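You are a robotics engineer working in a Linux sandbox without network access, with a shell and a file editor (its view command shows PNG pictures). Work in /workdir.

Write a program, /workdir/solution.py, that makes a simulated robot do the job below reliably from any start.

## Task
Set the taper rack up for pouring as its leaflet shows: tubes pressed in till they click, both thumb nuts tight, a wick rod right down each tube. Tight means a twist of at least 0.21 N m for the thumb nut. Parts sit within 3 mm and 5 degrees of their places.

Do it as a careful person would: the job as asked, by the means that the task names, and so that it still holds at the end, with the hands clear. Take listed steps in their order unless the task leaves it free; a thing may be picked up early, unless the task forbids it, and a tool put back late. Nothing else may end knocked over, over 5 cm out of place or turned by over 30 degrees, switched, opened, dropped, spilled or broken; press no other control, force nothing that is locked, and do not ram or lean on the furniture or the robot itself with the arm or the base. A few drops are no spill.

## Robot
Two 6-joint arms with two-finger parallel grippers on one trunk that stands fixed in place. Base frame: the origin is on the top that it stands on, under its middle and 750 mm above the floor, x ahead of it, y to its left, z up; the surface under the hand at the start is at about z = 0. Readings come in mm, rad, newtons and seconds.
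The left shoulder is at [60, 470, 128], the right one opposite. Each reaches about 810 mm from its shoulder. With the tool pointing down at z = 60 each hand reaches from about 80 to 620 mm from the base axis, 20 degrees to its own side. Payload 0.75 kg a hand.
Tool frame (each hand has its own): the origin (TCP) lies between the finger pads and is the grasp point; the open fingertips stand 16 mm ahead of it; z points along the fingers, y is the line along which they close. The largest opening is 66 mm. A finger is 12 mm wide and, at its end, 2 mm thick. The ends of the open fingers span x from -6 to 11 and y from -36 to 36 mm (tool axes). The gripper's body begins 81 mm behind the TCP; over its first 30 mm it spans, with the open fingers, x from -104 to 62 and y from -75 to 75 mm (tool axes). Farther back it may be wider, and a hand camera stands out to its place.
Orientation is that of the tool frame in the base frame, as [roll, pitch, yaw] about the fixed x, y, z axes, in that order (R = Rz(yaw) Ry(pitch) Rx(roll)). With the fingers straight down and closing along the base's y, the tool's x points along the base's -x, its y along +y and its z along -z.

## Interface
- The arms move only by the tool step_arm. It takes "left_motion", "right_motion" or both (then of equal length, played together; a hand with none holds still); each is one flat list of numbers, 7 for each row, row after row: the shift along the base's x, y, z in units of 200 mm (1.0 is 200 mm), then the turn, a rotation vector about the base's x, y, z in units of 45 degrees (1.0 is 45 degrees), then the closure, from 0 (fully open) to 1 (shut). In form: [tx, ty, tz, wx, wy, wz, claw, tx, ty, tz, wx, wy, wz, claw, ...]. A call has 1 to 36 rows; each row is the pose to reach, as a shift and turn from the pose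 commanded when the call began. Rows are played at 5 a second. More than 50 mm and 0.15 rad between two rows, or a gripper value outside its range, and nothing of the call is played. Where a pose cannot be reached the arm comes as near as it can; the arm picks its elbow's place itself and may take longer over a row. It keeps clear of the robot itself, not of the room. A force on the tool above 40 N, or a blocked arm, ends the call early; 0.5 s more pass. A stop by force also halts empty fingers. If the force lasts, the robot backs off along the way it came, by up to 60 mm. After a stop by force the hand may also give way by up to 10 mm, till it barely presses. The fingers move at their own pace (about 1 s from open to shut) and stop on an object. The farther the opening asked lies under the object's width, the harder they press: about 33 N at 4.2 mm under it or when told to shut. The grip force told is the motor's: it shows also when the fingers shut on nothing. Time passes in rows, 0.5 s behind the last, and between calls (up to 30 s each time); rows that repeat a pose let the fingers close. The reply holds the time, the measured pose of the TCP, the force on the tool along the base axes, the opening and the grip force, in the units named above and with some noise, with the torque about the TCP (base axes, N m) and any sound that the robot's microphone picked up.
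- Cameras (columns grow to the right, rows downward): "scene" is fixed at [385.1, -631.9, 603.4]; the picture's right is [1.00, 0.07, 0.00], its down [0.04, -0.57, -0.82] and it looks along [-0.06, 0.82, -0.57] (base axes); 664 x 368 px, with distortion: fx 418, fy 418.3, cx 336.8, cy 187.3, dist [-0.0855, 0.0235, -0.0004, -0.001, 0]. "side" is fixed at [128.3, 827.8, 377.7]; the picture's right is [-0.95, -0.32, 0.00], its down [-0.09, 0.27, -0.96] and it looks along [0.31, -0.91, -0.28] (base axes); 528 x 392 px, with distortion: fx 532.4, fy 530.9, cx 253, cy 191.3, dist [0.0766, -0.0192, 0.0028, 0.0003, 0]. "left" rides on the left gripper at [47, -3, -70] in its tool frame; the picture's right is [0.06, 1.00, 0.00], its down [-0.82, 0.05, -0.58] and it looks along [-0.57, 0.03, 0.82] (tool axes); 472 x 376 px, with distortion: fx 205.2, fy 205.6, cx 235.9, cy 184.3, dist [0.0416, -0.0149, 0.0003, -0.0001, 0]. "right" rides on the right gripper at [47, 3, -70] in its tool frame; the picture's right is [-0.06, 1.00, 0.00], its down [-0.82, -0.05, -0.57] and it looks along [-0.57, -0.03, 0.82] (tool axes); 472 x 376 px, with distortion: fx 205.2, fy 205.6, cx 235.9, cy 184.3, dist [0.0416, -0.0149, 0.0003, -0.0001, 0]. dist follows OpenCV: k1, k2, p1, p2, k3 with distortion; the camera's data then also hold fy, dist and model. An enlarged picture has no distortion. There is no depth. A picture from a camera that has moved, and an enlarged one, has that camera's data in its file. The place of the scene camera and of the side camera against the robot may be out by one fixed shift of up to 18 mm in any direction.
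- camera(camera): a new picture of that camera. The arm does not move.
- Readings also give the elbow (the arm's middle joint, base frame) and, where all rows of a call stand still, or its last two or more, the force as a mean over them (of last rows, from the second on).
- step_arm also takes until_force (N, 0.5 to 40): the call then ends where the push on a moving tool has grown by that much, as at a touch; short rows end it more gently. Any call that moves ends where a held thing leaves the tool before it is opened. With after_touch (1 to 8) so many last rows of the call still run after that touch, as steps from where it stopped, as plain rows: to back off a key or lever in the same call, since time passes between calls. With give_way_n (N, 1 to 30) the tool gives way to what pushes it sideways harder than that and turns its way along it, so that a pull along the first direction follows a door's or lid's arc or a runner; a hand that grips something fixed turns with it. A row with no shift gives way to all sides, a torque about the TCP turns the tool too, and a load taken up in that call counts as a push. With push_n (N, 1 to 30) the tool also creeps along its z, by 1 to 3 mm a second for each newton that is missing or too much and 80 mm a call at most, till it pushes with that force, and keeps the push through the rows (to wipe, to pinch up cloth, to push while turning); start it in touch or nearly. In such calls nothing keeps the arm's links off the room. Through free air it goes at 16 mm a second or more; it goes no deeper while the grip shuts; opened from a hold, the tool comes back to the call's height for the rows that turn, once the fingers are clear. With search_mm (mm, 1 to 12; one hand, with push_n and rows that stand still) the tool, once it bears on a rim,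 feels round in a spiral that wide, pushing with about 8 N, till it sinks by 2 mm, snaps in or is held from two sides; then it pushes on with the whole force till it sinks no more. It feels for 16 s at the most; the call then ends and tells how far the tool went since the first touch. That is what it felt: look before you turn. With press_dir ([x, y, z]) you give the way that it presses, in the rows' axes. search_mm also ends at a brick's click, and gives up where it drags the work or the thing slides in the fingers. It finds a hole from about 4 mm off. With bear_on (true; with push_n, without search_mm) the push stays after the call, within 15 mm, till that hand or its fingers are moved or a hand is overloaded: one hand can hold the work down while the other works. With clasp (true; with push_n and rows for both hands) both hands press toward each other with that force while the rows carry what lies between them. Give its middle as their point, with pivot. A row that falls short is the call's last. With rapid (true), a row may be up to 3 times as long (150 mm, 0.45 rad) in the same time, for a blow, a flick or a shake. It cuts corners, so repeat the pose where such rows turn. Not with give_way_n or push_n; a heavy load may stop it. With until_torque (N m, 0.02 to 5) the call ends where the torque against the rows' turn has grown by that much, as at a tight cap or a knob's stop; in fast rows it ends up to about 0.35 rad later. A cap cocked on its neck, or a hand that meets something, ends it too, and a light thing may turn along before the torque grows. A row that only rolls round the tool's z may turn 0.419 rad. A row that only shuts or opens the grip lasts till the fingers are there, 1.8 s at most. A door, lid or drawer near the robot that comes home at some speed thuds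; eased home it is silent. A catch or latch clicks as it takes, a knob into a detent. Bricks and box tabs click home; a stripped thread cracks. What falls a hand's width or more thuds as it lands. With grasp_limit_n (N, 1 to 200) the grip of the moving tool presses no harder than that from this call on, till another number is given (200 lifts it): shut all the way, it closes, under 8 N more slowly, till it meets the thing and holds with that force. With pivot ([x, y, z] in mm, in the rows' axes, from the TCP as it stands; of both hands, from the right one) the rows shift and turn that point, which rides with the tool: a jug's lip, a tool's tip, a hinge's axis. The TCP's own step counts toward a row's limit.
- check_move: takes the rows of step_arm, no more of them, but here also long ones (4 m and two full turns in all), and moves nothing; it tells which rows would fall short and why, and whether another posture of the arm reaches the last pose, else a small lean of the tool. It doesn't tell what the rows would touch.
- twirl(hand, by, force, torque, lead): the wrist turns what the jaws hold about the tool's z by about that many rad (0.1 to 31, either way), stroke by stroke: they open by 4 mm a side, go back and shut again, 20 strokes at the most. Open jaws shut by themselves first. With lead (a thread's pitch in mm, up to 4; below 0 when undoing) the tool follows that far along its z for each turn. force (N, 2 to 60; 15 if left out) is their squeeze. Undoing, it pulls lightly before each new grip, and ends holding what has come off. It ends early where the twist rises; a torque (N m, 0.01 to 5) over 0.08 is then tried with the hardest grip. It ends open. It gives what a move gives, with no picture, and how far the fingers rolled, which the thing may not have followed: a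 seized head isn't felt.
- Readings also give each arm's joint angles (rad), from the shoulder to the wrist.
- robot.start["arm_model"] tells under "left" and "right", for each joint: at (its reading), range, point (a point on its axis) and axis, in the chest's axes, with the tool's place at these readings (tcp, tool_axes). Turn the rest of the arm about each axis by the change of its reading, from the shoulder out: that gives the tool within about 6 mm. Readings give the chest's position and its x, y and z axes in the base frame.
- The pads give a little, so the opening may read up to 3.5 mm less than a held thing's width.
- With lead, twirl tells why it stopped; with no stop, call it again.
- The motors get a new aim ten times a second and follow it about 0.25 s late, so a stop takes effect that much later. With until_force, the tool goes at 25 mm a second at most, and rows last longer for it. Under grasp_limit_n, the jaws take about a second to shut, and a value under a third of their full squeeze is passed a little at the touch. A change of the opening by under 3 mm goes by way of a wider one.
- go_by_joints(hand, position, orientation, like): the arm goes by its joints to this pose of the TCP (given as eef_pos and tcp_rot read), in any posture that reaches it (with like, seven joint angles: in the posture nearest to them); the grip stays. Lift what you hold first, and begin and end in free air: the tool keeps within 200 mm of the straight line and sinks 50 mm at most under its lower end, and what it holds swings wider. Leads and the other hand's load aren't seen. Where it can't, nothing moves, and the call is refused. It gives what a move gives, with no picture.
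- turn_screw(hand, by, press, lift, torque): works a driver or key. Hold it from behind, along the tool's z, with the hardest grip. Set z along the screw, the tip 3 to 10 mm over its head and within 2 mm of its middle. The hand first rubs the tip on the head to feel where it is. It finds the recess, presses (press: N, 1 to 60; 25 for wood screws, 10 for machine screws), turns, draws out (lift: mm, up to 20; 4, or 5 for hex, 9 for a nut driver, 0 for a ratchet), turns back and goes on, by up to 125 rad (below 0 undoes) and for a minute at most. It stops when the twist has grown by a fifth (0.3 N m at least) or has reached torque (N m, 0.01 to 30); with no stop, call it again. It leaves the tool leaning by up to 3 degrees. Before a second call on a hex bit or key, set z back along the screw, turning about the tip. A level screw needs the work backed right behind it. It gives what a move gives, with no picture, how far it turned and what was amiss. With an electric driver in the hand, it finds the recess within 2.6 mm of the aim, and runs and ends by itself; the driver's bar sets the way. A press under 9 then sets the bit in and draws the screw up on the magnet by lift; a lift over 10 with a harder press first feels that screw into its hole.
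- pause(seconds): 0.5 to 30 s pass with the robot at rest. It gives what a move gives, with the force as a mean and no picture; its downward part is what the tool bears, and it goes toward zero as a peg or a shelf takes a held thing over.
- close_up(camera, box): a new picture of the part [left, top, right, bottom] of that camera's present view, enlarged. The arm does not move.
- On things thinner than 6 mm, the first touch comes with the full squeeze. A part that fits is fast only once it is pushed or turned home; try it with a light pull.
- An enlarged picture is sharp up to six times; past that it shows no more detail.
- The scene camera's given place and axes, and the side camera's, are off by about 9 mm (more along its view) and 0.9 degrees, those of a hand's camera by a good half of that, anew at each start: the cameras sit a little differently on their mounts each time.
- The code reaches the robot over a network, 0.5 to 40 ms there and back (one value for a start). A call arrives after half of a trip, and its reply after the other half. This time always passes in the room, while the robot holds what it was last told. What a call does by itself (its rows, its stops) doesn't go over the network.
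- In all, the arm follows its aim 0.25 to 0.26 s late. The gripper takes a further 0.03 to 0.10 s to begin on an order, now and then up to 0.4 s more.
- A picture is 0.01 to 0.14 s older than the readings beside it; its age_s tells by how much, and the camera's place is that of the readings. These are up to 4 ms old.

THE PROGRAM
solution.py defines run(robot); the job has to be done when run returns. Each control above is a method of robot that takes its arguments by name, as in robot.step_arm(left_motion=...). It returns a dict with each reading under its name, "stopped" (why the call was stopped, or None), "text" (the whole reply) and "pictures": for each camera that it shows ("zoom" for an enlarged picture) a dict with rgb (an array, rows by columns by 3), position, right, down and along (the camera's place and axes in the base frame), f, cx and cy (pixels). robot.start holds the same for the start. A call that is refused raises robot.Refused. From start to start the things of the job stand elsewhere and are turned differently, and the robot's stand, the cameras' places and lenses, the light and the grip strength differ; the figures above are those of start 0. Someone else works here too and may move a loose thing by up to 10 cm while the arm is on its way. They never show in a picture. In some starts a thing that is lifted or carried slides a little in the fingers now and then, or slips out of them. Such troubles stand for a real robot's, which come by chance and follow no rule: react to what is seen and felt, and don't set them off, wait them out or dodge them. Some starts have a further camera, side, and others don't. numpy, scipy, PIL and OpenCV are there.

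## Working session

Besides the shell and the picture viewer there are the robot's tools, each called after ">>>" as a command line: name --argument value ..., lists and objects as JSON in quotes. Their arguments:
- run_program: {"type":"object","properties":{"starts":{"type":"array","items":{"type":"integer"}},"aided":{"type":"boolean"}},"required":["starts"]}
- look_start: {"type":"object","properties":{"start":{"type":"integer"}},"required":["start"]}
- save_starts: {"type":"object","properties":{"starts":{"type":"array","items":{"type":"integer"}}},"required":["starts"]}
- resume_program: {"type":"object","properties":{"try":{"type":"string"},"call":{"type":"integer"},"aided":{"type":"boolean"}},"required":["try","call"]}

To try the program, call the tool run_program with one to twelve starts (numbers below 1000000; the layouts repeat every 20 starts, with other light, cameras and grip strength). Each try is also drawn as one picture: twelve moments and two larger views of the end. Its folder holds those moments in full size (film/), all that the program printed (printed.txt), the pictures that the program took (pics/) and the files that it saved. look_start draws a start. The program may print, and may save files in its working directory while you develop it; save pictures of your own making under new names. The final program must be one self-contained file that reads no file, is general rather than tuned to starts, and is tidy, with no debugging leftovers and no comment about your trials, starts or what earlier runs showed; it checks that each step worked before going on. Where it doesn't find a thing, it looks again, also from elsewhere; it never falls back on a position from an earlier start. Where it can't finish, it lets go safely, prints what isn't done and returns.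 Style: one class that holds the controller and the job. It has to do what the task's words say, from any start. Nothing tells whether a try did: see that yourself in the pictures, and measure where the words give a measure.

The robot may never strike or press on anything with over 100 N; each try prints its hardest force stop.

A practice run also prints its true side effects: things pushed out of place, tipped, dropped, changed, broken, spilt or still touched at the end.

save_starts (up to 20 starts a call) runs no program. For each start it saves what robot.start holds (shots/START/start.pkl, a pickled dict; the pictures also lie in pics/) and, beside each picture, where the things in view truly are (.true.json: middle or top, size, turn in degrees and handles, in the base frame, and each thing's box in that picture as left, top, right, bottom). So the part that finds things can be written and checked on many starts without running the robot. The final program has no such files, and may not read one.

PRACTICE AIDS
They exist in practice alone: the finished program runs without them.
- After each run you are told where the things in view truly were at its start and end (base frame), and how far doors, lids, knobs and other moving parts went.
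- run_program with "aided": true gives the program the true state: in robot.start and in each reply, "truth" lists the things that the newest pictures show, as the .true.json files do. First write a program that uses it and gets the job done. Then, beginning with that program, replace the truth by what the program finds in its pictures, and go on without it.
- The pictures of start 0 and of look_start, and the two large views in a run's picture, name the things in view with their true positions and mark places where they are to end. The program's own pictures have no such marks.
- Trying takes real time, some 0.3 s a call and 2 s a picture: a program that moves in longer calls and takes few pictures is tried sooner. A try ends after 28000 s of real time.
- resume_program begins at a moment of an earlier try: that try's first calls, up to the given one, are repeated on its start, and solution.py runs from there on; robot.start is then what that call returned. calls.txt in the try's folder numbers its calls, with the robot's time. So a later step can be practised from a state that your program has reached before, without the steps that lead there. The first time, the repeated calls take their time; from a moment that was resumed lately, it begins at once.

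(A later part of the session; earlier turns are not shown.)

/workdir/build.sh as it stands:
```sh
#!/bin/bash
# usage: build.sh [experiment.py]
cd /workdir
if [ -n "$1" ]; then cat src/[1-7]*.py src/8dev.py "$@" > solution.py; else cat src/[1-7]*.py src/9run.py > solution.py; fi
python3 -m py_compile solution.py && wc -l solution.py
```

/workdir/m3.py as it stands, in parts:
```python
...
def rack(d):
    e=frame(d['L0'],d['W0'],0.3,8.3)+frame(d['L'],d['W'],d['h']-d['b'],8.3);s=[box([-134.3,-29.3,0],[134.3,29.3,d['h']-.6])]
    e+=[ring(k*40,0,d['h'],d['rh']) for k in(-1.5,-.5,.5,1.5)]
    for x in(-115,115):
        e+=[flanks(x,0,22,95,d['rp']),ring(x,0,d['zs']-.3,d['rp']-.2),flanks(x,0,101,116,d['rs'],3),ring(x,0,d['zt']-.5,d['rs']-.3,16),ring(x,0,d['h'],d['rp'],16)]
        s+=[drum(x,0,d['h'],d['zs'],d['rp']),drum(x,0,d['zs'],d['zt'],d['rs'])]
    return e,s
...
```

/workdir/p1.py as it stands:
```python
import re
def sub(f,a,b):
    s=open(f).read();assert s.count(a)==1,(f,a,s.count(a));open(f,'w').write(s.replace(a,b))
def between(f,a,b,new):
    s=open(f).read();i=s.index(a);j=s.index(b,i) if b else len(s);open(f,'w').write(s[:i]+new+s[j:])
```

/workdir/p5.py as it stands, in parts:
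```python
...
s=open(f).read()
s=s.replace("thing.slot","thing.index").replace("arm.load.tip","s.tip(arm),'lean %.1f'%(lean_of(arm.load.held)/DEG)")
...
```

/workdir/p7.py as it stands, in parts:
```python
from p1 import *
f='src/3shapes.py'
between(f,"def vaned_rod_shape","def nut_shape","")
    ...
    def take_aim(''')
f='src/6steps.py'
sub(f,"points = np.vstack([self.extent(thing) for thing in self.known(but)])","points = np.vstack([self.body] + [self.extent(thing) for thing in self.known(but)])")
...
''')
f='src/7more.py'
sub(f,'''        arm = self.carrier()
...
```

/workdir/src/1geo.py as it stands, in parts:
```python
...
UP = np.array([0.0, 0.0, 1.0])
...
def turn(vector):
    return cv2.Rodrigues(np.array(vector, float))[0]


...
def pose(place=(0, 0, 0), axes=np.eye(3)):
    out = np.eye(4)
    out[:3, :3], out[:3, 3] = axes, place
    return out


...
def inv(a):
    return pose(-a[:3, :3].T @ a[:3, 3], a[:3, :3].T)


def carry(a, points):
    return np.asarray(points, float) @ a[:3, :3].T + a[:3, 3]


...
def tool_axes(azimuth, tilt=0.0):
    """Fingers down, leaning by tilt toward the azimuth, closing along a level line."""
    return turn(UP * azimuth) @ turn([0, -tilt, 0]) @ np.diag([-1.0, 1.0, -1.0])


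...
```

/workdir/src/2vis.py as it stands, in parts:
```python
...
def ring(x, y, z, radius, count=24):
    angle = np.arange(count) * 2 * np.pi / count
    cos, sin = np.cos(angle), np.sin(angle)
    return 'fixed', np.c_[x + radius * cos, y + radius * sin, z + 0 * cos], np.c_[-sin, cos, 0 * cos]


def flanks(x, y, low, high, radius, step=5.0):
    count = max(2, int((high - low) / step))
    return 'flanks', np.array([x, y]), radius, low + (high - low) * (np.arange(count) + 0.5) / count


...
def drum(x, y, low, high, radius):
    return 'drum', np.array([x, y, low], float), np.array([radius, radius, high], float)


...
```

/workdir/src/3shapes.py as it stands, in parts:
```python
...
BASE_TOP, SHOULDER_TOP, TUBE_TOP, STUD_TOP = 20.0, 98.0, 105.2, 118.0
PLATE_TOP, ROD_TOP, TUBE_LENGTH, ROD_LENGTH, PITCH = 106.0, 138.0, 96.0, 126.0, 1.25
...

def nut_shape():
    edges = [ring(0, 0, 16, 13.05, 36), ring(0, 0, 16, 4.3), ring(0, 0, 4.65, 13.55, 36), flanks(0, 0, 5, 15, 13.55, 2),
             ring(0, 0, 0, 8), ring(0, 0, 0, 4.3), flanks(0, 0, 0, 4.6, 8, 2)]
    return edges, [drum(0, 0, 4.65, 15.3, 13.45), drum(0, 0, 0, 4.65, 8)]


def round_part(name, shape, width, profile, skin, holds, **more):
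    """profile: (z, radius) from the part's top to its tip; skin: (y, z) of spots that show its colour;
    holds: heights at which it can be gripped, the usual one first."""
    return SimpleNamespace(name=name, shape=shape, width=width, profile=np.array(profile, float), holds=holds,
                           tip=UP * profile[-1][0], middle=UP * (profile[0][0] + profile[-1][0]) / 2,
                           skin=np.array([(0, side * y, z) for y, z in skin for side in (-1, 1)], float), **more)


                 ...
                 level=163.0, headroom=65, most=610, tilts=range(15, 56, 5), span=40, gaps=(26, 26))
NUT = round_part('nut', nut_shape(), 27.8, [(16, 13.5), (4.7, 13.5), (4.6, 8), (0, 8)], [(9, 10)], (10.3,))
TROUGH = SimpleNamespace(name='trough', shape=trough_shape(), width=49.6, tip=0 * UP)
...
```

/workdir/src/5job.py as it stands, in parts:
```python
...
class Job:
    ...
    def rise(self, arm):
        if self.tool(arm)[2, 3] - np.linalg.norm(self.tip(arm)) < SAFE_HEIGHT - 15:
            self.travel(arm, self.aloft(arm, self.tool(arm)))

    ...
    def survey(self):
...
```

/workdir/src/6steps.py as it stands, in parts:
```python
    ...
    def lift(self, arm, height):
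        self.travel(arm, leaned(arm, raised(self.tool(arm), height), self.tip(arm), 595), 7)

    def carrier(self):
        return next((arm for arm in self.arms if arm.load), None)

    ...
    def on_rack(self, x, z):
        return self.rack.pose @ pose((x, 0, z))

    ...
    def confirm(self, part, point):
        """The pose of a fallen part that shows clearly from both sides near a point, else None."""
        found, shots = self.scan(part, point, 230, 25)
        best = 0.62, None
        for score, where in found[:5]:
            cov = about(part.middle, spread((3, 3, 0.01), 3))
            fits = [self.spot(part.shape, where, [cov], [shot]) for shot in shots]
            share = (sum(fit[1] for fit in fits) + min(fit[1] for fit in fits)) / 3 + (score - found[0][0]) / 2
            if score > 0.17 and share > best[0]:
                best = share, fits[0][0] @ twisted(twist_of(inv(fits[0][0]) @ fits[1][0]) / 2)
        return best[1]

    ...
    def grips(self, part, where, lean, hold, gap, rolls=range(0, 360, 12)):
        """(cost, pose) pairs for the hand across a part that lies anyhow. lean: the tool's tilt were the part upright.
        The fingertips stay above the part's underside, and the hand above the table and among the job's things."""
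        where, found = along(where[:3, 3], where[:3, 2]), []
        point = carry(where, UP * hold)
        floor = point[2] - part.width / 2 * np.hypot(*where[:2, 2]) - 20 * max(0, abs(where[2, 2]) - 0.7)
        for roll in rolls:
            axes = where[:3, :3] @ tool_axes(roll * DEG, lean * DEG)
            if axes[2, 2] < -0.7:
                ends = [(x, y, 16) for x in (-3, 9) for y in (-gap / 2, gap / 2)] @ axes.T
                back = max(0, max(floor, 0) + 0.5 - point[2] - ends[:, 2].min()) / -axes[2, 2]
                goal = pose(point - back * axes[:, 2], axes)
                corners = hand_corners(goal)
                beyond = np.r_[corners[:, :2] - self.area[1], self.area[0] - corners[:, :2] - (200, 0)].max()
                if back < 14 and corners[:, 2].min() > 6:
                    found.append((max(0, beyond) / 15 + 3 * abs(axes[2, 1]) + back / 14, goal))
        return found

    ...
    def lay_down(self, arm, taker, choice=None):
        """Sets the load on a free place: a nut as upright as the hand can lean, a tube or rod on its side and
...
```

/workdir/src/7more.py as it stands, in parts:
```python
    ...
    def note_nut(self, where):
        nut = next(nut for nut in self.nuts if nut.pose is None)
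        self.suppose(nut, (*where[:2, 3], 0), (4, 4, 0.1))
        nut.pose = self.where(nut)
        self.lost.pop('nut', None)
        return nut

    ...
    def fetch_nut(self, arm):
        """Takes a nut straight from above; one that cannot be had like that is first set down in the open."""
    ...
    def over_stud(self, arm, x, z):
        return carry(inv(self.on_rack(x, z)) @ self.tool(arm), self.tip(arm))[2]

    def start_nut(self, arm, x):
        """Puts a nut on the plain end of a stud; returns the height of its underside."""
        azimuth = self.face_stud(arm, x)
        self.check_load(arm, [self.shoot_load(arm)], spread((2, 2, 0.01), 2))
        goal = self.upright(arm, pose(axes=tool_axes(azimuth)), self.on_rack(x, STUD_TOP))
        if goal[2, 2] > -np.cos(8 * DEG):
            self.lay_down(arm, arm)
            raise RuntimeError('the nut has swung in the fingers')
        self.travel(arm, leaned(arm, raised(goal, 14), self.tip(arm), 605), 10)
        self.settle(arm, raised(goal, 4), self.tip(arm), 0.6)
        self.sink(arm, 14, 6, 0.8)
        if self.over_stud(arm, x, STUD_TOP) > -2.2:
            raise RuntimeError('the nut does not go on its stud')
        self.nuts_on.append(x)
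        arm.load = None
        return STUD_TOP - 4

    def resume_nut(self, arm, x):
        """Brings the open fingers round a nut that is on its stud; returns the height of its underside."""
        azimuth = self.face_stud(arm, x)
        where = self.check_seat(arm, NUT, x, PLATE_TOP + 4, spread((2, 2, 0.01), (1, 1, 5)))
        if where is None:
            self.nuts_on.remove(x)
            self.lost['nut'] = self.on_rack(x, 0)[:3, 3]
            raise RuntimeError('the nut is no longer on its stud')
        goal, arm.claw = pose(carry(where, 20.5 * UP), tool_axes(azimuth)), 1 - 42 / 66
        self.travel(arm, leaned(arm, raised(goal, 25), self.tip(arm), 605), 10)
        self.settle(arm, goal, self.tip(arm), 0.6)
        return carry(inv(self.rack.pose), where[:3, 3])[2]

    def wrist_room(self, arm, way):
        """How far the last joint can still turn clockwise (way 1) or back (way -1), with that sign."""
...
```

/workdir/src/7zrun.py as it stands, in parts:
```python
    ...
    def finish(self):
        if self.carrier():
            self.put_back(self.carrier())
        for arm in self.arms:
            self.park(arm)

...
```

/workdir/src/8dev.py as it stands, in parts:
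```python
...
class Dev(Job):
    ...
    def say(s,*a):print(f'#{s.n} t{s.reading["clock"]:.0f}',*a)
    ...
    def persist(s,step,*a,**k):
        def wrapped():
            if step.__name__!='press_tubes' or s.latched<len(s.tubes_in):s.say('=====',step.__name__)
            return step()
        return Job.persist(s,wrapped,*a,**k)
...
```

```bash
cd /workdir; export OMP_NUM_THREADS=1 OPENBLAS_NUM_THREADS=1; grep -h "over stud 118.0" runs/01[5-9]*/out.txt runs/02*/out.txt | awk '{print $NF}' | tr '\n' ' '; cat > p8.py <<'E'
from p1 import *
between('src/3shapes.py','def nut_shape','def round_part','''def nut_shape():
    edges = [ring(0, 0, 16, 13.05, 36), ring(0, 0, 16, 4.3), ring(0, 0, 5.6, 13.9, 36), flanks(0, 0, 6, 15, 13.7, 2),
             ring(0, 0, 5, 13, 36), ring(0, 0, 4.4, 9), ring(0, 0, 0, 9), ring(0, 0, 0, 5.1), flanks(0, 0, 0, 4.4, 9, 2)]
    return edges, [drum(0, 0, 5.6, 15.3, 13.6), drum(0, 0, 5, 5.6, 13), drum(0, 0, 0, 5, 9)]


''')
sub('src/3shapes.py',"[(16, 13.5), (4.7, 13.5), (4.6, 8), (0, 8)]","[(16, 13.7), (5.6, 13.7), (4.4, 9), (0, 9)]")
sub('src/6steps.py','''        best = 0.62, None
        for score, where in found[:5]:
''','''        best, over = (0.62, None), pose(2 * part.middle, turn([np.pi, 0, 0]))
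        for score, where in found[:5] + [(score, where @ over) for score, where in found[:1]]:
''')
sub('src/6steps.py',"back = max(0, max(floor, 0) + 0.5 - point[2] - ends[:, 2].min()) / -axes[2, 2]",
 "back = max(10 * (part is NUT), (max(floor, 0) + 0.5 - point[2] - ends[:, 2].min()) / -axes[2, 2])")
sub('src/7more.py','''        if self.over_stud(arm, x, STUD_TOP) > -2.2:
            raise RuntimeError('the nut does not go on its stud')
''','''        height = self.over_stud(arm, x, STUD_TOP)
        if height > -2.2:
            raise RuntimeError('the nut does not go on its stud')
        if height < -8:
            self.lift(arm, 35)
            self.lay_down(arm, arm)
            raise RuntimeError('the nut meets no thread')
''')
sub('src/7more.py','''        goal, arm.claw = pose(carry(where, 20.5 * UP), tool_axes(azimuth)), 1 - 42 / 66
''','''        bottom = max(PLATE_TOP, carry(inv(self.rack.pose), where[:3, 3])[2])
        goal, arm.claw = pose(self.on_rack(x, bottom + 20.5)[:3, 3], tool_axes(azimuth)), 1 - 42 / 66
''')
sub('src/7more.py','''        return carry(inv(self.rack.pose), where[:3, 3])[2]

    def wrist''','''        return bottom

    def wrist''')
E
python3 p8.py
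cat > x_nut.py <<'E'
def experiment(s):
    s.survey()
    for arm in s.arms:
        for k in range(2):
            s.say('####### trial',arm.hand,k)
            s.drops={('nut',s.cnt.get('nut',0)+1):(1,.9)}
            def step():
                if not s.carrier():s.fetch_nut(arm)
                s.rise(arm)
            try:
                s.persist(step,4)
                s.note_nut(s.lay_down(arm,arm))
            except RuntimeError as e:print('FAILED',e);return
    s.finish()
E
./build.sh x_nut.py
```

```text
-4.9 -4.9 -3.0 -4.5 -10.4 -4.6 -10.6 1988 solution.py
```

>>> run_program --starts '[5,8]' --aided true

```text
start 5: the program ran to its end; ended at 528 s after 244 calls; force stops 0; side effects: tr nut0 is still touched; tr nut0 was dropped, not set down; tr nut1 was dropped, not set down; picture: runs/022_start5/film.png
truly, at the start (base frame, mm): rack base middle [316.0, 111.0, 59.0], turned -94.0 degrees; wick rod middle [332.0, -141.0, 71.0], turned 89.0 degrees; wick rod middle [334.0, -86.0, 71.0], turned 89.0 degrees; wick rod middle [279.0, -83.0, 71.0], turned 89.0 degrees; wick rod middle [276.0, -139.0, 71.0], turned 89.0 degrees; pouring trough middle [207.0, 136.0, 10.0], turned -99.0 degrees; mould tube middle [356.0, 323.0, 59.0], turned 64.0 degrees; mould tube middle [381.0, 373.0, 59.0], turned 64.0 degrees; mould tube middle [330.0, 398.0, 59.0], turned 64.0 degrees; mould tube middle [306.0, 347.0, 59.0], turned 64.0 degrees; thumb nut middle [111.0, 297.0, 8.0], turned -121.0 degrees; thumb nut middle [206.0, -141.0, 8.0], turned 165.0 degrees; lantern post middle [420.0, -390.0, 69.0], turned -90.0 degrees; lantern post middle [360.0, -390.0, 69.0], turned -90.0 degrees; lantern post middle [420.0, -330.0,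 69.0], turned -90.0 degrees; lantern post middle [360.0, -330.0, 69.0], turned -90.0 degrees
truly, at the end (base frame, mm): rack base middle [316.0, 111.0, 59.0], turned -94.0 degrees; wick rod middle [332.0, -141.0, 71.0], turned 89.0 degrees; wick rod middle [334.0, -86.0, 71.0], turned 89.0 degrees; wick rod middle [279.0, -83.0, 71.0], turned 89.0 degrees; wick rod middle [276.0, -139.0, 71.0], turned 89.0 degrees; pouring trough middle [207.0, 136.0, 10.0], turned -99.0 degrees; mould tube middle [356.0, 323.0, 59.0], turned 64.0 degrees; mould tube middle [381.0, 373.0, 59.0], turned 64.0 degrees; mould tube middle [330.0, 398.0, 59.0], turned 64.0 degrees; mould tube middle [306.0, 347.0, 59.0], turned 64.0 degrees; thumb nut middle [205.0, -28.0, 155.0], turned -175.0 degrees; thumb nut middle [200.0, -19.0, 8.0], turned -7.0 degrees; rod block middle [306.0, -112.0, 20.0], turned -91.0 degrees; lantern post middle [360.0, -390.0, 69.0], turned -90.0 degrees; lantern post middle [360.0, -330.0, 69.0], turned -90.0 degrees; lantern post middle [420.0, -390.0, 69.0], turned -90.0 degrees
AttributeError("'NoneType' object has no attribute 'part'") | wall 641 clock 528 | latched | 0 | forced drop nut [110. 291. 167.] | Trying again: the nut has left the fingers. | forced drop nut [383.  57. 168.] | Trying again: the nut has left the fingers. | forced drop nut [ 205. -133.  167.] | Trying again: the nut has left the fingers. | Trying again: the fingers did not shut on the nut. | Trying again: the hand met something in its way. | Traceback (most recent call last): | AttributeError: 'NoneType' object has no attribute 'part'

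start 8: the program ran to its end; ended at 230 s after 117 calls; force stops 0; side effects: none; picture: runs/022_start8/film.png
truly, at the start (base frame, mm): rack base middle [384.0, 81.0, 59.0], turned -93.0 degrees; wick rod middle [463.0, -213.0, 71.0], turned 99.0 degrees; wick rod middle [455.0, -158.0, 71.0], turned 99.0 degrees; wick rod middle [401.0, -164.0, 71.0], turned 99.0 degrees; wick rod middle [407.0, -220.0, 71.0], turned 99.0 degrees; pouring trough middle [224.0, 75.0, 10.0], turned -130.0 degrees; mould tube middle [430.0, 294.0, 59.0], turned 73.0 degrees; mould tube middle [447.0, 347.0, 59.0], turned 73.0 degrees; mould tube middle [394.0, 364.0, 59.0], turned 73.0 degrees; mould tube middle [377.0, 311.0, 59.0], turned 73.0 degrees; thumb nut middle [214.0, 266.0, 8.0], turned 80.0 degrees; thumb nut middle [301.0, -182.0, 8.0], turned 162.0 degrees; tube block middle [412.0, 329.0, 11.0], turned -107.0 degrees; rod block middle [432.0, -189.0, 20.0], turned -81.0 degrees; taper rack leaflet middle [642.0, 25.0, 133.0], turned -91.0 degrees; lantern post middle [410.0, -380.0, 69.0], turned -90.0 degrees
truly, at the end (base frame, mm): rack base middle [384.0, 81.0, 59.0], turned -93.0 degrees; wick rod middle [463.0, -213.0, 71.0], turned 99.0 degrees; wick rod middle [455.0, -158.0, 71.0], turned 99.0 degrees; wick rod middle [401.0, -164.0, 71.0], turned 99.0 degrees; wick rod middle [407.0, -220.0, 71.0], turned 99.0 degrees; pouring trough middle [224.0, 75.0, 10.0], turned -130.0 degrees; mould tube middle [430.0, 294.0, 59.0], turned 73.0 degrees; mould tube middle [447.0, 347.0, 59.0], turned 73.0 degrees; mould tube middle [394.0, 364.0, 59.0], turned 73.0 degrees; mould tube middle [377.0, 311.0, 59.0], turned 73.0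 degrees; thumb nut middle [194.0, 223.0, 14.0], turned -171.0 degrees; thumb nut middle [301.0, -182.0, 8.0], turned 162.0 degrees; lantern post middle [410.0, -380.0, 69.0], turned -90.0 degrees; tube block middle [412.0, 329.0, 11.0], turned -107.0 degrees; lantern post middle [410.0, -440.0, 69.0], turned -90.0 degrees; lantern roof middle [295.0, -420.0, 32.0], turned -85.0 degrees
ok | wall 302 clock 230 | latched | 0 | Trying again: the nut is no longer where it was seen. | forced drop nut [192. 307. 167.] | Trying again: the nut has left the fingers. | Trying again: the nut is no longer where it was seen. | FAILED the nut is no longer where it was seen
```

```bash
cd /workdir; awk '/#######/{f=1} f' runs/022_start5/out.txt | grep -v "TRUE [^t]\|TRUE tu\|TRUE ta" | cut -c1-210
```

```text
#34 t63 ####### trial left 0
#34 t63 ===== step
#37 t65 locate left nut True 0.86 [108.43 295.01   0.24] moved [-0.01 -0.05  0.07  0.91 -0.1   0.95]
#40 t69   spot 0.78 [-0.09  0.03  0.   -0.79  0.19  0.18]
#41 t72   settle 1 [-0.64 -0.59 -0.48] stretch 221 tilt 0
      TRUE thumb nut [111.0, 298.0, 8.0] -120.0 0 [0.0, 16.0]
#43 t75   grasp miss [ 0.23 -0.3  -0.01 -0.35  0.29  0.98] held [-0.04 -0.13 21.29]
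      TRUE thumb nut [111.0, 299.0, 52.0] -120.0 0 [44.0, 60.0]
#44 t77   lift 45 [ 0.16  0.03 -0.14 -0.01  0.94 43.76] gap 26.4 grip 33.5 F [-0.2 -0.1 -3.1]
      TRUE thumb nut [113.0, 293.0, 153.0] -120.0 0 [145.0, 161.0]
forced drop nut [110. 291. 167.]
      TRUE thumb nut [103.0, 292.0, 8.0] -112.0 0 [0.0, 16.0]
#46 t80    step_arm STOP None HEARD thud
Trying again: the nut has left the fingers.
#49 t84 ===== step
#54 t91   scan nut [109.8 287.9   0. ] (350, 150) 14.4s 0.57 [100. 289.   5.] [0.   0.01 1.  ]; 0.47 [ 99. 289.   8.] [ 0. -0. -1.];
#59 t105   scan nut [ 99.84 289.04   5.23] (230, 25) 17.3s 0.50 [100. 289.   6.] [0.02 0.02 1.  ]; 0.28 [100. 289.  10.] [ 0.   -0.01 -1.  ];
#59 t105   spot 0.89 [-0.97 -0.6  -0.    0.48 -0.2   1.21]
#59 t105   spot 0.87 [-0.75 -1.73 -0.    0.33  0.76  1.71]
#59 t105   spot 0.52 [-0.93  1.46 -0.    0.48  0.42 -2.11]
#59 t105   spot 0.54 [ 0.78  1.64 -0.    1.08 -0.57 -2.71]
#59 t105   spot 0.45 [ 1.94  5.68 -0.   -3.57  1.68 -0.43]
#59 t105   spot 0.49 [ 0.75  1.34 -0.   -0.2  -0.3  -4.58]
#59 t105   confirm (array([100.27, 289.32,   7.81]), array([-0.01,  0.01,  1.  ]))
#62 t114 locate left nut True 0.85 [100.46 289.5    0.  ] moved [-0.02 -0.02 -0.01  0.25  0.09  0.27]
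#65 t118   spot 0.80 [-0.1   0.02 -0.   -0.73 -0.13  0.31]
#66 t121   settle 1 [-0.17  0.8  -0.53] stretch 224 tilt 0
      TRUE thumb nut [103.0, 291.0, 8.0] -112.0 0 [0.0, 16.0]
#68 t125   grasp miss [ 0.2   0.56 -0.33 -1.23  0.17 -0.1 ] held [-0.51  0.17 20.08]
      TRUE thumb nut [103.0, 291.0, 53.0] -112.0 0 [45.0, 62.0]
#69 t127   lift 45 [-0.08 -0.47  0.38  0.83 -0.48 45.5 ] gap 27.1 grip 33.2 F [ 0.5 -0.2 -2.4]
      TRUE thumb nut [104.0, 290.0, 167.0] -112.0 0 [159.0, 175.0]
#70 t129   set_down left [379.69  63.24  20.15] [-0.    0.01 -1.  ]
      TRUE thumb nut [381.0, 59.0, 154.0] -86.0 1 [145.0, 162.0]
      TRUE thumb nut [382.0, 60.0, 142.0] -86.0 1 [134.0, 151.0]
#72 t134    step_arm STOP stopped in row 2 (left hand): until_force HEARD None
      TRUE thumb nut [382.0, 64.0, 37.0] -86.0 2 [29.0, 46.0]
      TRUE thumb nut [381.0, 65.0, 22.0] -86.0 0 [14.0, 30.0]
      TRUE thumb nut [382.0, 63.0, 22.0] -86.0 0 [14.0, 30.0]
#75 t140   settle 3 [ 0.2  -0.41 -0.82] stretch 530 tilt 0
      TRUE thumb nut [382.0, 63.0, 8.0] -86.0 0 [0.0, 16.0]
#76 t144    step_arm STOP stopped in row 13 (left hand): until_force HEARD None
#76 t144   sink (28, 5) [ -1.11  -0.19 -14.4 ] F [ 0.8  0.9 -0.2] latched 0
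      TRUE thumb nut [381.0, 63.0, 8.0] -86.0 0 [0.0, 16.0]
#78 t147   lift 45 [-0.4  -0.32  0.02  1.76 -2.34 53.19] gap 41.7 grip 0.0 F [ 0.6  0.3 -2.2]
#78 t147   down at [379.13  62.46  -0.14] [-0.   -0.01  1.  ]
#78 t147 ####### trial left 1
#78 t147 ===== step
#82 t150 locate left nut True 0.82 [379.25  62.89  -0.52] moved [ 0.02  0.   -0.53  0.24  0.54 -0.37]
#85 t153   spot 0.75 [-0.12 -0.15 -0.   -0.44 -0.25 -0.03]
#87 t158   settle 2 [-0.27  0.53 -1.87] stretch 533 tilt 0
      TRUE thumb nut [381.0, 64.0, 8.0] -86.0 0 [0.0, 16.0]
#89 t162   grasp miss [ 0.16  0.04  0.07 -0.5  -0.46 -0.81] held [ 0.08 -0.01 19.72]
      TRUE thumb nut [382.0, 63.0, 54.0] -86.0 0 [46.0, 62.0]
#90 t164   lift 45 [ 0.07  0.19  0.19  0.54 -0.32 46.23] gap 27.1 grip 33.1 F [-0.7 -1.2 -3.1]
      TRUE thumb nut [386.0, 57.0, 156.0] -86.0 0 [148.0, 164.0]
forced drop nut [383.  57. 168.]
      TRUE thumb nut [386.0, 57.0, 8.0] -91.0 0 [0.0, 16.0]
#92 t167    step_arm STOP None HEARD thud
Trying again: the nut has left the fingers.
#95 t171 ===== step
#99 t177   scan nut [383.65  53.65   0.  ] (350, 150) 14.9s 0.61 [383.  55.   7.] [ 0. -0.  1.]; 0.49 [384.  56.   9.] [-0.  0. -1.]; 0.31 [445. 147.  11.] [ 0.95 -0.15  0.27]; 0.26 [443. 147.  16.] [-0.97  0.1
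#103 t190   scan nut [383.16  54.91   6.7 ] (230, 25) 17.2s 0.39 [384.  57.   8.] [-0. -0.  1.];
#103 t190   spot 0.87 [ 0.84 -0.29 -0.    0.31  0.36 -0.28]
#103 t190   spot 0.86 [ 0.95  0.31 -0.   -0.29 -0.47  0.17]
#103 t190   spot 0.44 [ 0.76  2.45 -0.   -0.03 -0.19 -2.92]
#103 t190   spot 0.53 [-0.95 -0.59 -0.   -0.14  0.57 -4.42]
#103 t190   confirm (array([383.86,  56.68,   8.38]), array([-0.02, -0.  ,  1.  ]))
#106 t199 locate left nut True 0.85 [383.91  56.62  -0.14] moved [-0.02 -0.   -0.15 -0.06 -0.18 -0.15]
#109 t203   spot 0.79 [ 0.   -0.13 -0.   -0.42  0.01  0.11]
#113 t212   settle 4 [0.66 0.57 0.42] stretch 540 tilt 0
      TRUE thumb nut [387.0, 58.0, 8.0] -91.0 0 [0.0, 16.0]
#115 t216   grasp miss [-0.09 -0.02  0.16  0.47  0.29  1.43] held [ 0.36  0.05 21.82]
      TRUE thumb nut [387.0, 57.0, 51.0] -91.0 0 [43.0, 59.0]
#116 t218   lift 45 [ 0.55  0.13  0.02  0.44 -1.21 43.24] gap 26.6 grip 32.9 F [ 0.5 -0.7 -3.1]
      TRUE thumb nut [390.0, 52.0, 168.0] -92.0 1 [159.0, 176.0]
#117 t220   set_down left [380.2   62.72  21.84] [-0.  0. -1.]
      TRUE thumb nut [382.0, 62.0, 170.0] -92.0 0 [162.0, 178.0]
      TRUE thumb nut [379.0, 68.0, 27.0] -92.0 0 [19.0, 35.0]
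      TRUE thumb nut [383.0, 64.0, 23.0] -91.0 0 [15.0, 31.0]
#120 t231   settle 1 [0.15 0.48 0.01] stretch 529 tilt 0
      TRUE thumb nut [382.0, 65.0, 8.0] -91.0 0 [0.0, 16.0]
#121 t234    step_arm STOP stopped in row 13 (left hand): until_force HEARD None
#121 t234   sink (28, 5) [ -0.72   0.71 -14.79] F [-1.   1.8  0.5] latched 0
      TRUE thumb nut [381.0, 66.0, 8.0] -92.0 0 [0.0, 16.0]
#123 t237   lift 45 [-0.61 -0.34 -0.32  2.65 -4.33 51.49] gap 41.3 grip 0.0 F [ 0.8 -0.5 -2.5]
#123 t237   down at [379.33  64.29   0.24] [-0.   -0.01  1.  ]
#123 t237 ####### trial right 0
#123 t237 ===== step
#128 t246 locate right nut True 0.81 [ 205.17 -140.61    0.02] moved [ 0.09 -0.06 -0.01  0.48  0.91  0.64]
#132 t252   spot 0.76 [ 0.46  0.19 -0.   -3.82  2.86  1.98]
#135 t259   settle 3 [-0.7  -0.36 -0.05] stretch 298 tilt 30
      TRUE thumb nut [208.0, -142.0, 8.0] 167.0 0 [0.0, 16.0]
#137 t263   grasp miss [ 0.05  0.11  0.08 -2.05  2.4   2.17] held [11.32  0.14 17.36]
      TRUE thumb nut [206.0, -141.0, 53.0] 166.0 0 [45.0, 61.0]
#138 t265   lift 45 [-0.06  0.06 -0.7  -0.93 -0.1  45.34] gap 26.5 grip 32.9 F [ 0.5  1.  -3.5]
#138 t265   set_down right [200.8  -26.08  20.75] [ 0.3   0.39 -0.87]
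      TRUE thumb nut [209.0, -135.0, 153.0] 166.0 0 [145.0, 161.0]
forced drop nut [ 205. -133.  167.]
      TRUE thumb nut [240.0, -161.0, 8.0] -72.0 180 [0.0, 16.0]
#140 t268    step_arm STOP None HEARD thud
Trying again: the nut has left the fingers.
#143 t272 ===== step
#147 t278   scan nut [ 203.55 -128.1     0.  ] (350, 150) 11.8s 0.53 [ 240. -164.    7.] [-0.    0.01  1.  ]; 0.48 [ 239. -165.    8.] [ 0.   -0.01 -1.  ];
#151 t291   scan nut [ 240.16 -163.62    7.29] (230, 25) 15.5s 0.30 [ 238. -160.    9.] [-0.03  0.   -1.  ]; 0.29 [ 237. -161.    9.] [-0.01 -0.04  1.  ];
#151 t291   spot 0.92 [-0.12  0.71 -0.   -0.55  0.25 -1.79]
#151 t291   spot 0.56 [ 4.25  1.36  0.   -0.71  0.65  1.4 ]
#151 t291   spot 0.82 [ 0.1  -1.71  0.   -0.17  1.21 -3.33]
#151 t291   spot 0.59 [ 0.71 -0.13  0.   -0.92  0.01 -2.11]
#151 t291   spot 0.79 [ 0.44 -1.78 -0.   -0.02 -0.14 -2.57]
#151 t291   spot 0.57 [ 0.14  1.48 -0.   -0.28 -0.23  0.07]
#151 t291   confirm (array([ 237.91, -160.61,    9.44]), array([-0.01,  0.04, -1.  ]))
#151 t291   plan_grip left 59 32.8 ('lean 140 tilt 39', array([-6.62, -3.28,  1.5 ])) 0.2s
#151 t291   plan_grip right 59 21.2 ('lean 140 tilt 40', array([-7.44,  1.26,  1.31])) 0.2s
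#155 t305   spot 0.79 [-0.48  0.37  0.   -2.83 -4.43 -1.32]
#156 t308   settle 1 [ 0.45 -0.23 -0.92] stretch 304 tilt 40
      TRUE thumb nut [240.0, -160.0, 8.0] -71.0 180 [0.0, 16.0]
#158 t311   grasp miss [-0.03  0.18 -0.03 -3.98  5.07  0.91] held [ 8.01 -0.01  4.16]
      TRUE thumb nut [240.0, -159.0, 53.0] -72.0 180 [44.0, 61.0]
#159 t314   lift 45 [ 0.09  0.19 -0.65  0.42  0.1  45.1 ] gap 26.5 grip 33.4 F [ 0.6 -0.1 -3.5]
#159 t314   set_down right [196.61 -29.21  25.04] [ 0.52  0.33 -0.79]
      TRUE thumb nut [242.0, -155.0, 159.0] -71.0 179 [151.0, 168.0]
      TRUE thumb nut [225.0, -91.0, 156.0] -146.0 130 [136.0, 175.0]
      TRUE thumb nut [206.0, -29.0, 155.0] 125.0 104 [136.0, 173.0]
      TRUE thumb nut [207.0, -31.0, 36.0] 126.0 103 [18.0, 54.0]
      TRUE thumb nut [207.0, -29.0, 29.0] 127.0 103 [11.0, 47.0]
#164 t332   settle 1 [0.34 0.23 0.3 ] stretch 382 tilt 38
      TRUE thumb nut [207.0, -28.0, 15.0] 127.0 103 [-3.0, 33.0]
#165 t335    step_arm STOP stopped in row 13 (right hand): until_force HEARD None
#165 t335   sink (28, 5) [  0.38   1.48 -13.67] F [-0.4 -0.6  0.8] latched 0
      TRUE thumb nut [201.0, -24.0, 14.0] 124.0 90 [-6.0, 34.0]
      TRUE thumb nut [200.0, -23.0, 14.0] 124.0 90 [-6.0, 33.0]
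#167 t338   lift 45 [ 0.8   0.25 -0.13 -0.33  3.21 51.59] gap 41.5 grip 0.1 F [ 0.2  0.  -2.4]
#167 t338   down at [194.23 -29.46  18.42] [ 0.82  0.54 -0.2 ]
#172 t346   scan nut [200.   -26.98   0.  ] (350, 150) 13.4s 0.36 [203. -25.  15.] [ 0.17  0.96 -0.23]; 0.34 [202. -24.   8.] [-0.38 -0.18  0.91]; 0.29 [200. -24.  15.] [ 0.89 -0.36 -0.27]; 0.27 [284. -77.  55.
#176 t358   scan nut [202.82 -24.91  14.86] (230, 25) 14.5s 0.18 [199. -25.  15.] [-0.48  0.83 -0.28]; 0.17 [195. -19.  15.] [ 0.59 -0.73 -0.34];
#176 t358   spot 0.67 [-2.19  0.69 -0.   -1.88  0.55  3.22]
#176 t358   spot 0.59 [ 4.02 -5.01  0.    2.95 -2.3   0.79]
#176 t358   spot 0.66 [ 0.88 -1.25 -0.   -0.45 -0.2   1.05]
#176 t358   spot 0.60 [ 0.3  -0.59  0.   -0.16 -0.23  0.37]
#176 t358   spot 0.69 [ 0.51 -2.1   0.   -0.96 -0.34 -5.39]
#176 t358   spot 0.65 [ 0.11  0.96 -0.    0.54  0.44 -0.59]
#176 t358   confirm (array([197.44, -21.94,  14.26]), array([ 0.47, -0.83,  0.28]))
#176 t358   plan_grip left 59 8.4 ('lean -70 tilt 3', array([-9.4 ,  0.01, 13.72])) 0.2s
#176 t358   plan_grip right 59 7.9 ('lean -70 tilt 3', array([-9.4 ,  0.01, 13.72])) 0.3s
#180 t367   spot 0.52 [-0.06  0.57 -0.    0.39  3.58 -3.35]
#182 t372   settle 2 [1.07 0.14 0.2 ] stretch 481 tilt 3
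      TRUE thumb nut [204.0, -21.0, 14.0] 122.0 90 [-6.0, 33.0]
Trying again: the fingers did not shut on the nut.
#186 t379 ===== step
#190 t387   scan nut [197.44 -21.94   0.  ] (350, 150) 10.9s 0.35 [205. -19.  13.] [ 0.09 -0.79  0.6 ]; 0.32 [206. -25.  16.] [-0.48  0.73 -0.48]; 0.30 [203. -23.  17.] [ 0.82 -0.18 -0.54]; 0.29 [289. -74.  55.
#194 t398   scan nut [205.42 -19.16  13.18] (230, 25) 11.9s 0.19 [202. -19.  11.] [-0.56  0.64  0.53]; 0.17 [204. -24.  17.] [0.88 0.47 0.04]; 0.16 [201. -16.  13.] [ 0.15 -0.86  0.49];
#194 t398   spot 0.70 [ 0.88  1.32  0.   -1.72 -0.51 -3.83]
#194 t398   spot 0.59 [-1.03  0.59  0.    0.61  0.13 -0.22]
#194 t398   spot 0.91 [-1.64  1.82  0.    0.49  4.53  0.31]
#194 t398   spot 0.79 [-0.04  0.67 -0.   -0.39  0.11 -0.21]
#194 t398   spot 0.68 [-0.34 -0.85 -0.    1.54  0.93  0.78]
#194 t398   spot 0.63 [ 0.42  0.06 -0.    2.66  3.19  0.87]
#194 t398   spot 0.60 [-1.05 -3.   -0.   -0.06  0.42  0.2 ]
#194 t398   spot 0.65 [-0.55  0.13 -0.    0.2   0.3  -0.22]
#194 t398   confirm (array([202.59, -22.22,  16.63]), array([0.88, 0.48, 0.02]))
#194 t398   plan_grip left 59 11.3 ('lean -80 tilt 9', array([-9.85, -0.  , 12.04])) 0.2s
#194 t398   plan_grip right 59 11.6 ('lean -80 tilt 9', array([-9.85, -0.  , 12.04])) 0.2s
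#199 t414   spot 0.77 [-0.72  1.35  0.    2.25  0.24 -1.94]
#201 t419   settle 2 [0.6  0.57 0.35] stretch 522 tilt 9
#203 t423   grasp miss [ 0.2  -0.03  0.45 -2.4   0.13 -2.34] held [-10.03   0.06  11.7 ]
      TRUE thumb nut [204.0, -22.0, 57.0] 121.0 90 [38.0, 77.0]
#204 t425   lift 45 [-0.09 -0.08  0.04  0.59 -0.72 44.2 ] gap 26.5 grip 33.2 F [ 1.1 -1.2 -3.3]
#204 t425   set_down left [197.21 -23.07  21.59] [ 0.36 -0.5  -0.79]
      TRUE thumb nut [206.0, -26.0, 164.0] 121.0 90 [144.0, 184.0]
      TRUE thumb nut [203.0, -26.0, 169.0] 1.0 46 [149.0, 188.0]
      TRUE thumb nut [203.0, -21.0, 28.0] 1.0 44 [8.0, 47.0]
      TRUE thumb nut [204.0, -27.0, 26.0] 1.0 44 [6.0, 45.0]
      TRUE thumb nut [204.0, -26.0, 26.0] 1.0 44 [7.0, 45.0]
#209 t443   settle 2 [ 0.33  0.12 -0.31] stretch 404 tilt 38
      TRUE thumb nut [205.0, -26.0, 12.0] 0.0 43 [-8.0, 31.0]
#210 t446    step_arm STOP stopped in row 15 (left hand): until_force HEARD None
#210 t446   sink (28, 5) [  1.02  -0.53 -14.12] F [0.1 0.3 1.2] latched 0
      TRUE thumb nut [205.0, -27.0, 12.0] 2.0 46 [-8.0, 32.0]
#212 t449   lift 45 [-1.16 -0.3   0.16  0.2  -3.16 53.91] gap 41.5 grip 0.1 F [-0.1 -0.5 -2.8]
#212 t449   down at [198.21 -23.07   6.76] [ 0.4  -0.55  0.73]
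#219 t469   scan nut [200.   -26.98   0.  ] (350, 150) 19.7s 0.27 [284. -76.  51.] [ 0.07 -0.99  0.15]; 0.25 [203. -30.  14.] [-0.78 -0.01  0.63]; 0.25 [286. -77.  52.] [0.04 0.97 0.26]; 0.24 [269. -76.  57.] [
#223 t480   scan nut [284.38 -76.38  50.57] (230, 25) 11.9s 0.14 [296. -78.  54.] [ 0.27 -0.96 -0.08]; 0.13 [265. -61.  13.] [-0.99 -0.16  0.02]; 0.12 [280. -74.  53.] [-0.55  0.83 -0.07]; 0.12 [263. -75.  53.]
#223 t480   spot 0.36 [-1.82 -0.17 -0.   -1.22  1.48 -4.63]
#223 t480   spot 0.23 [-1.76 -0.27  0.   -0.29  0.62 -0.38]
#223 t480   spot 0.34 [ 0.01 -1.14 -0.    0.41  1.26  0.46]
#223 t480   spot 0.00 [0. 0. 0. 0. 0. 0.]
#223 t480   spot 0.38 [-0.91 -3.08 -0.    0.16 -0.32 -0.2 ]
#223 t480   spot 0.25 [-0.5  -0.16 -0.   -0.03 -0.21 -0.39]
#223 t480   spot 0.34 [-0.39  0.67  0.   -0.64 -0.03  0.07]
#223 t480   spot 0.29 [-3.91  1.12  0.   -0.4  -0.45 -0.53]
#223 t480   spot 0.39 [ 0.19 -0.88  0.    0.44  0.27  0.38]
#223 t480   spot 0.37 [-0.75  1.71  0.   -0.18  0.1   0.27]
#223 t480   spot 0.23 [-0.29  0.06  0.    0.04 -0.21 -1.  ]
#223 t480   spot 0.12 [-0.67  0.14  0.   -0.2  -0.66  0.47]
#223 t480   confirm None
#227 t491   scan nut [202.93 -30.25  14.3 ] (230, 25) 12.2s 0.13 [199. -29.  15.] [-0.76  0.58  0.3 ]; 0.11 [197. -27.  13.] [ 0.53 -0.67  0.52]; 0.11 [198. -29.  16.] [ 0.24  0.33 -0.91];
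#227 t491   spot 0.54 [ 1.12  0.27  0.   -0.25  0.04 -0.02]
#227 t491   spot 0.47 [ 0.15 -1.11  0.   -0.51 -0.33  0.09]
#227 t491   spot 0.82 [  2.17 -10.41  -0.     0.08   5.13   3.8 ]
#227 t491   spot 0.60 [-0.25 -2.88 -0.    2.18  4.29  2.99]
#227 t491   spot 0.57 [ 0.16 -0.12  0.    0.03 -0.73 -0.13]
#227 t491   spot 0.46 [ 3.07  2.32 -0.   -2.82 -4.89  0.47]
#227 t491   spot 0.59 [ 2.5  -5.32  0.    2.37  0.48 -1.53]
#227 t491   spot 0.53 [-1.59 -2.03 -0.    1.06 -1.76 -0.81]
#227 t491   confirm None
#231 t502 locate left nut True 0.85 [379.16  65.48   0.03] moved [ 0.01 -0.01  0.03 -0.08  1.34 -0.09]
#234 t505   spot 0.77 [-0.12 -0.02 -0.   -0.58 -0.21  0.12]
#235 t508   settle 1 [-0.36  0.47 -0.18] stretch 530 tilt 0
#237 t512   grasp miss [-0.02  0.35  0.14 -0.2  -0.99 -0.27] held [ 0.78  0.08 20.12]
      TRUE thumb nut [381.0, 66.0, 53.0] -92.0 0 [45.0, 61.0]
#238 t514   lift 45 [-0.13 -0.03 -0.1   0.44  0.28 45.02] gap 26.4 grip 32.6 F [ 0.1 -0.9 -2.4]
#238 t514   set_down left [199.35 -27.58  20.15] [ 0.  0. -1.]
      TRUE thumb nut [385.0, 62.0, 167.0] -92.0 0 [159.0, 176.0]
      TRUE thumb nut [205.0, -27.0, 167.0] -174.0 0 [159.0, 175.0]
      TRUE thumb nut [204.0, -27.0, 159.0] -175.0 1 [151.0, 167.0]
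#241 t521    step_arm STOP stopped in row 2 (left hand): until_force HEARD None
      TRUE thumb nut [202.0, -22.0, 35.0] -175.0 2 [27.0, 44.0]
      TRUE thumb nut [197.0, -31.0, 34.0] -176.0 2 [26.0, 43.0]
Trying again: the hand met something in its way.
      TRUE thumb nut [205.0, -28.0, 155.0] -175.0 3 [146.0, 164.0]
      TRUE thumb nut [200.0, -19.0, 8.0] -7.0 0 [0.0, 16.0]
#244 t528 ===== step
Traceback (most recent call last):
  File "solution.py", line 1972, in run
    try: res=experiment(s) or res
             ~~~~~~~~~~^^^
  File "solution.py", line 1986, in experiment
    s.note_nut(s.lay_down(arm,arm))
               ~~~~~~~~~~^^^^^^^^^
  File "solution.py", line 1401, in lay_down
    part, held, points = arm.load.part, arm.load.held, self.obstacles()
                         ^^^^^^^^^^^^^
AttributeError: 'NoneType' object has no attribute 'part'
```

```bash
cd /workdir; awk '/#######/{f=1} f' runs/022_start8/out.txt | grep -v "TRUE [^t]\|TRUE tu\|TRUE ta" | cut -c1-210
```

```text
#33 t57 ####### trial left 0
#33 t57 ===== step
#37 t62 locate left nut True 0.82 [217.08 264.82   0.01] moved [-0.02 -0.01 -0.09 -0.38 -0.68  1.56]
#40 t66   spot 0.00 [0. 0. 0. 0. 0. 0.]
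Trying again: the nut is no longer where it was seen.
#42 t69 ===== step
#45 t70 locate left nut False 0.00 [217.08 264.82   0.01] moved [0. 0. 0. 0. 0. 0.]
#49 t75 locate left nut True 0.85 [189.33 309.79  -0.  ] moved [-0.02 -0.    0.    1.28 -0.2  -0.07]
#52 t77 locate left nut True 0.84 [189.25 310.58   0.01] moved [ 0.04 -0.03 -0.02  0.46  0.5   0.64]
#55 t80   spot 0.78 [ 0.   -0.12 -0.    0.19 -0.13  0.08]
#56 t84   settle 1 [ 0.61 -0.4   0.96] stretch 242 tilt 0
#58 t87   grasp miss [ 0.26 -0.02 -0.25  0.51 -0.67  0.25] held [ 0.55 -0.02 20.68]
      TRUE thumb nut [186.0, 313.0, 52.0] 80.0 0 [44.0, 60.0]
#59 t89   lift 45 [ 0.33 -0.1   0.21 -1.2   1.3  43.93] gap 26.6 grip 27.8 F [ 0.4  0.  -3. ]
      TRUE thumb nut [189.0, 309.0, 154.0] 80.0 0 [146.0, 162.0]
forced drop nut [192. 307. 167.]
      TRUE thumb nut [215.0, 337.0, 8.0] -173.0 180 [0.0, 16.0]
#61 t92    step_arm STOP None HEARD thud
Trying again: the nut has left the fingers.
#64 t96 ===== step
#69 t103   scan nut [189.35 308.65   0.  ] (350, 150) 13.2s 0.48 [218. 334.   6.] [-0. -0.  1.]; 0.48 [217. 334.   6.] [ 0.    0.01 -1.  ];
#74 t116   scan nut [217.52 333.74   6.18] (230, 25) 15.2s 0.37 [218. 335.   5.] [ 0.   -0.02 -1.  ]; 0.29 [219. 337.   4.] [-0.   -0.01  1.  ];
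#74 t116   spot 0.90 [-0.45  1.73 -0.    1.61  0.18 -4.43]
#74 t116   spot 0.89 [ 0.1   0.9  -0.    0.82 -1.96 -3.96]
#74 t116   spot 0.82 [ 0.68 -0.84 -0.   -0.05 -0.12  0.58]
#74 t116   spot 0.56 [ 2.87  0.57  0.    0.63  0.5  -0.36]
#74 t116   spot 0.78 [-0.8  -0.3  -0.    1.98 -0.42  0.25]
#74 t116   spot 0.54 [-0.23 -0.38  0.    0.07 -0.81  0.2 ]
#74 t116   confirm (array([217.39, 336.19,   9.06]), array([ 0.,  0., -1.]))
#74 t116   plan_grip left 59 14.9 ('lean 140 tilt 40', array([-6.38,  3.57,  1.59])) 0.1s
#74 t116   plan_grip right 59 inf None 0.1s
#78 t126   spot 0.76 [ 0.99 -0.72  0.   -0.27 -1.85  1.15]
#79 t129   settle 1 [ 0.87  0.03 -0.59] stretch 348 tilt 40
      TRUE thumb nut [214.0, 337.0, 8.0] -173.0 179 [0.0, 17.0]
#81 t133   grasp miss [ 0.14 -0.11  0.15 -1.66  0.47 -1.36] held [6.2  0.04 2.86]
      TRUE thumb nut [214.0, 337.0, 53.0] -173.0 179 [45.0, 61.0]
#82 t135   lift 45 [ 0.26  0.57 -0.04  0.14  0.17 44.55] gap 27.0 grip 27.7 F [ 0.2 -0.1 -2.9]
#82 t135   set_down left [199.39 225.55  22.75] [ 0.1  -0.61 -0.79]
      TRUE thumb nut [216.0, 335.0, 159.0] -173.0 179 [150.0, 167.0]
      TRUE thumb nut [195.0, 222.0, 158.0] -177.0 102 [138.0, 179.0]
      TRUE thumb nut [196.0, 221.0, 32.0] -178.0 102 [12.0, 53.0]
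      TRUE thumb nut [197.0, 221.0, 28.0] -178.0 102 [8.0, 49.0]
#86 t150   settle 1 [ 0.09  0.32 -0.73] stretch 184 tilt 38
      TRUE thumb nut [199.0, 220.0, 15.0] -177.0 102 [-5.0, 36.0]
#87 t153    step_arm STOP stopped in row 12 (left hand): until_force HEARD None
#87 t153   sink (28, 5) [  1.8   -0.84 -13.08] F [ 1.5 -0.6  3.4] latched 0
      TRUE thumb nut [194.0, 223.0, 14.0] -171.0 90 [-6.0, 34.0]
#89 t156   lift 45 [-0.86 -0.86 -0.57  0.69 -0.52 47.99] gap 42.3 grip 0.1 F [-0.2  0.9 -2.3]
#89 t156   down at [200.77 228.12  17.88] [ 0.14 -0.97 -0.2 ]
#94 t163   scan nut [200.   220.88   0.  ] (350, 150) 14.4s 0.40 [198. 217.   7.] [-0.76  0.24  0.6 ]; 0.39 [195. 218.  12.] [ 0.79 -0.25 -0.56];
#98 t176   scan nut [197.91 217.09   7.28] (230, 25) 16.8s 0.21 [193. 220.  14.] [-0.89 -0.21  0.41]; 0.19 [192. 222.  16.] [ 0.98  0.13 -0.15]; 0.16 [201. 219.  11.] [-0.39  0.06 -0.92];
#98 t176   spot 0.55 [ 0.41 -1.19  0.    0.15 -0.07  0.42]
#98 t176   spot 0.75 [ 0.24 -0.82 -0.   -0.22  0.02  0.45]
#98 t176   spot 0.64 [-0.45  0.65 -0.    0.75 -0.41 -0.1 ]
#98 t176   spot 0.67 [-1.41  0.12  0.    1.21 -0.32  0.9 ]
#98 t176   spot 0.62 [-1.69 -0.82  0.    0.37  0.14  0.28]
#98 t176   spot 0.62 [ 0.92 -2.26 -0.    2.06  0.84  2.09]
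#98 t176   spot 0.60 [-0.03 -0.19 -0.    0.9  -0.34 -0.14]
#98 t176   spot 0.64 [-0.8   0.9  -0.   -0.92 -0.07 -0.25]
#98 t176   confirm (array([191.92, 221.76,  14.87]), array([ 0.98,  0.14, -0.15]))
#98 t176   plan_grip left 59 6.9 ('lean -55 tilt 44', array([-8.19,  0.02, 16.04])) 0.1s
#98 t176   plan_grip right 59 inf None 0.1s
#103 t193   spot 0.41 [-0.68 -0.21  0.    9.8  -7.11  3.65]
Trying again: the nut is no longer where it was seen.
#105 t196 ===== step
#109 t204   scan nut [191.92 221.76   0.  ] (350, 150) 15.4s 0.39 [197. 217.  10.] [-0.7   0.27  0.67]; 0.37 [196. 221.  17.] [0.78 0.47 0.41]; 0.37 [195. 218.  13.] [ 0.55 -0.25 -0.79];
#113 t218   scan nut [197.09 217.05  10.21] (230, 25) 16.3s 0.20 [194. 220.  12.] [0.38 0.66 0.64]; 0.18 [203. 222.  14.] [-0.99  0.09 -0.06]; 0.17 [192. 216.  12.] [ 0.35 -0.02 -0.93];
#113 t218   spot 0.61 [-2.1   0.89  0.   -0.22 -0.29  0.07]
#113 t218   spot 0.65 [ 0.98 -0.39  0.    1.36 -0.95 -1.08]
#113 t218   spot 0.67 [-0.55  0.05 -0.   -0.23 -0.28 -0.05]
#113 t218   spot 0.61 [ 2.    4.29  0.    1.36 -0.34  8.76]
#113 t218   spot 0.52 [-1.08  1.71  0.    0.25 -0.9   0.68]
#113 t218   spot 0.65 [-0.48  0.43 -0.   -4.85  4.79  3.57]
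#113 t218   spot 0.58 [-0.59  0.8   0.   -0.03  0.32 -0.19]
#113 t218   spot 0.64 [-1.51 -1.78 -0.    0.44  0.18  0.06]
#113 t218   confirm (array([199.  , 222.58,  12.39]), array([-0.99,  0.1 , -0.1 ]))
#113 t218   plan_grip left 59 6.5 ('lean -55 tilt 41', array([-8.19, -0.01, 16.04])) 0.2s
#113 t218   plan_grip right 59 inf None 0.2s
#117 t230   spot 0.39 [-0.37  0.18 -0.    5.9   4.31 -1.73]
FAILED the nut is no longer where it was seen
```

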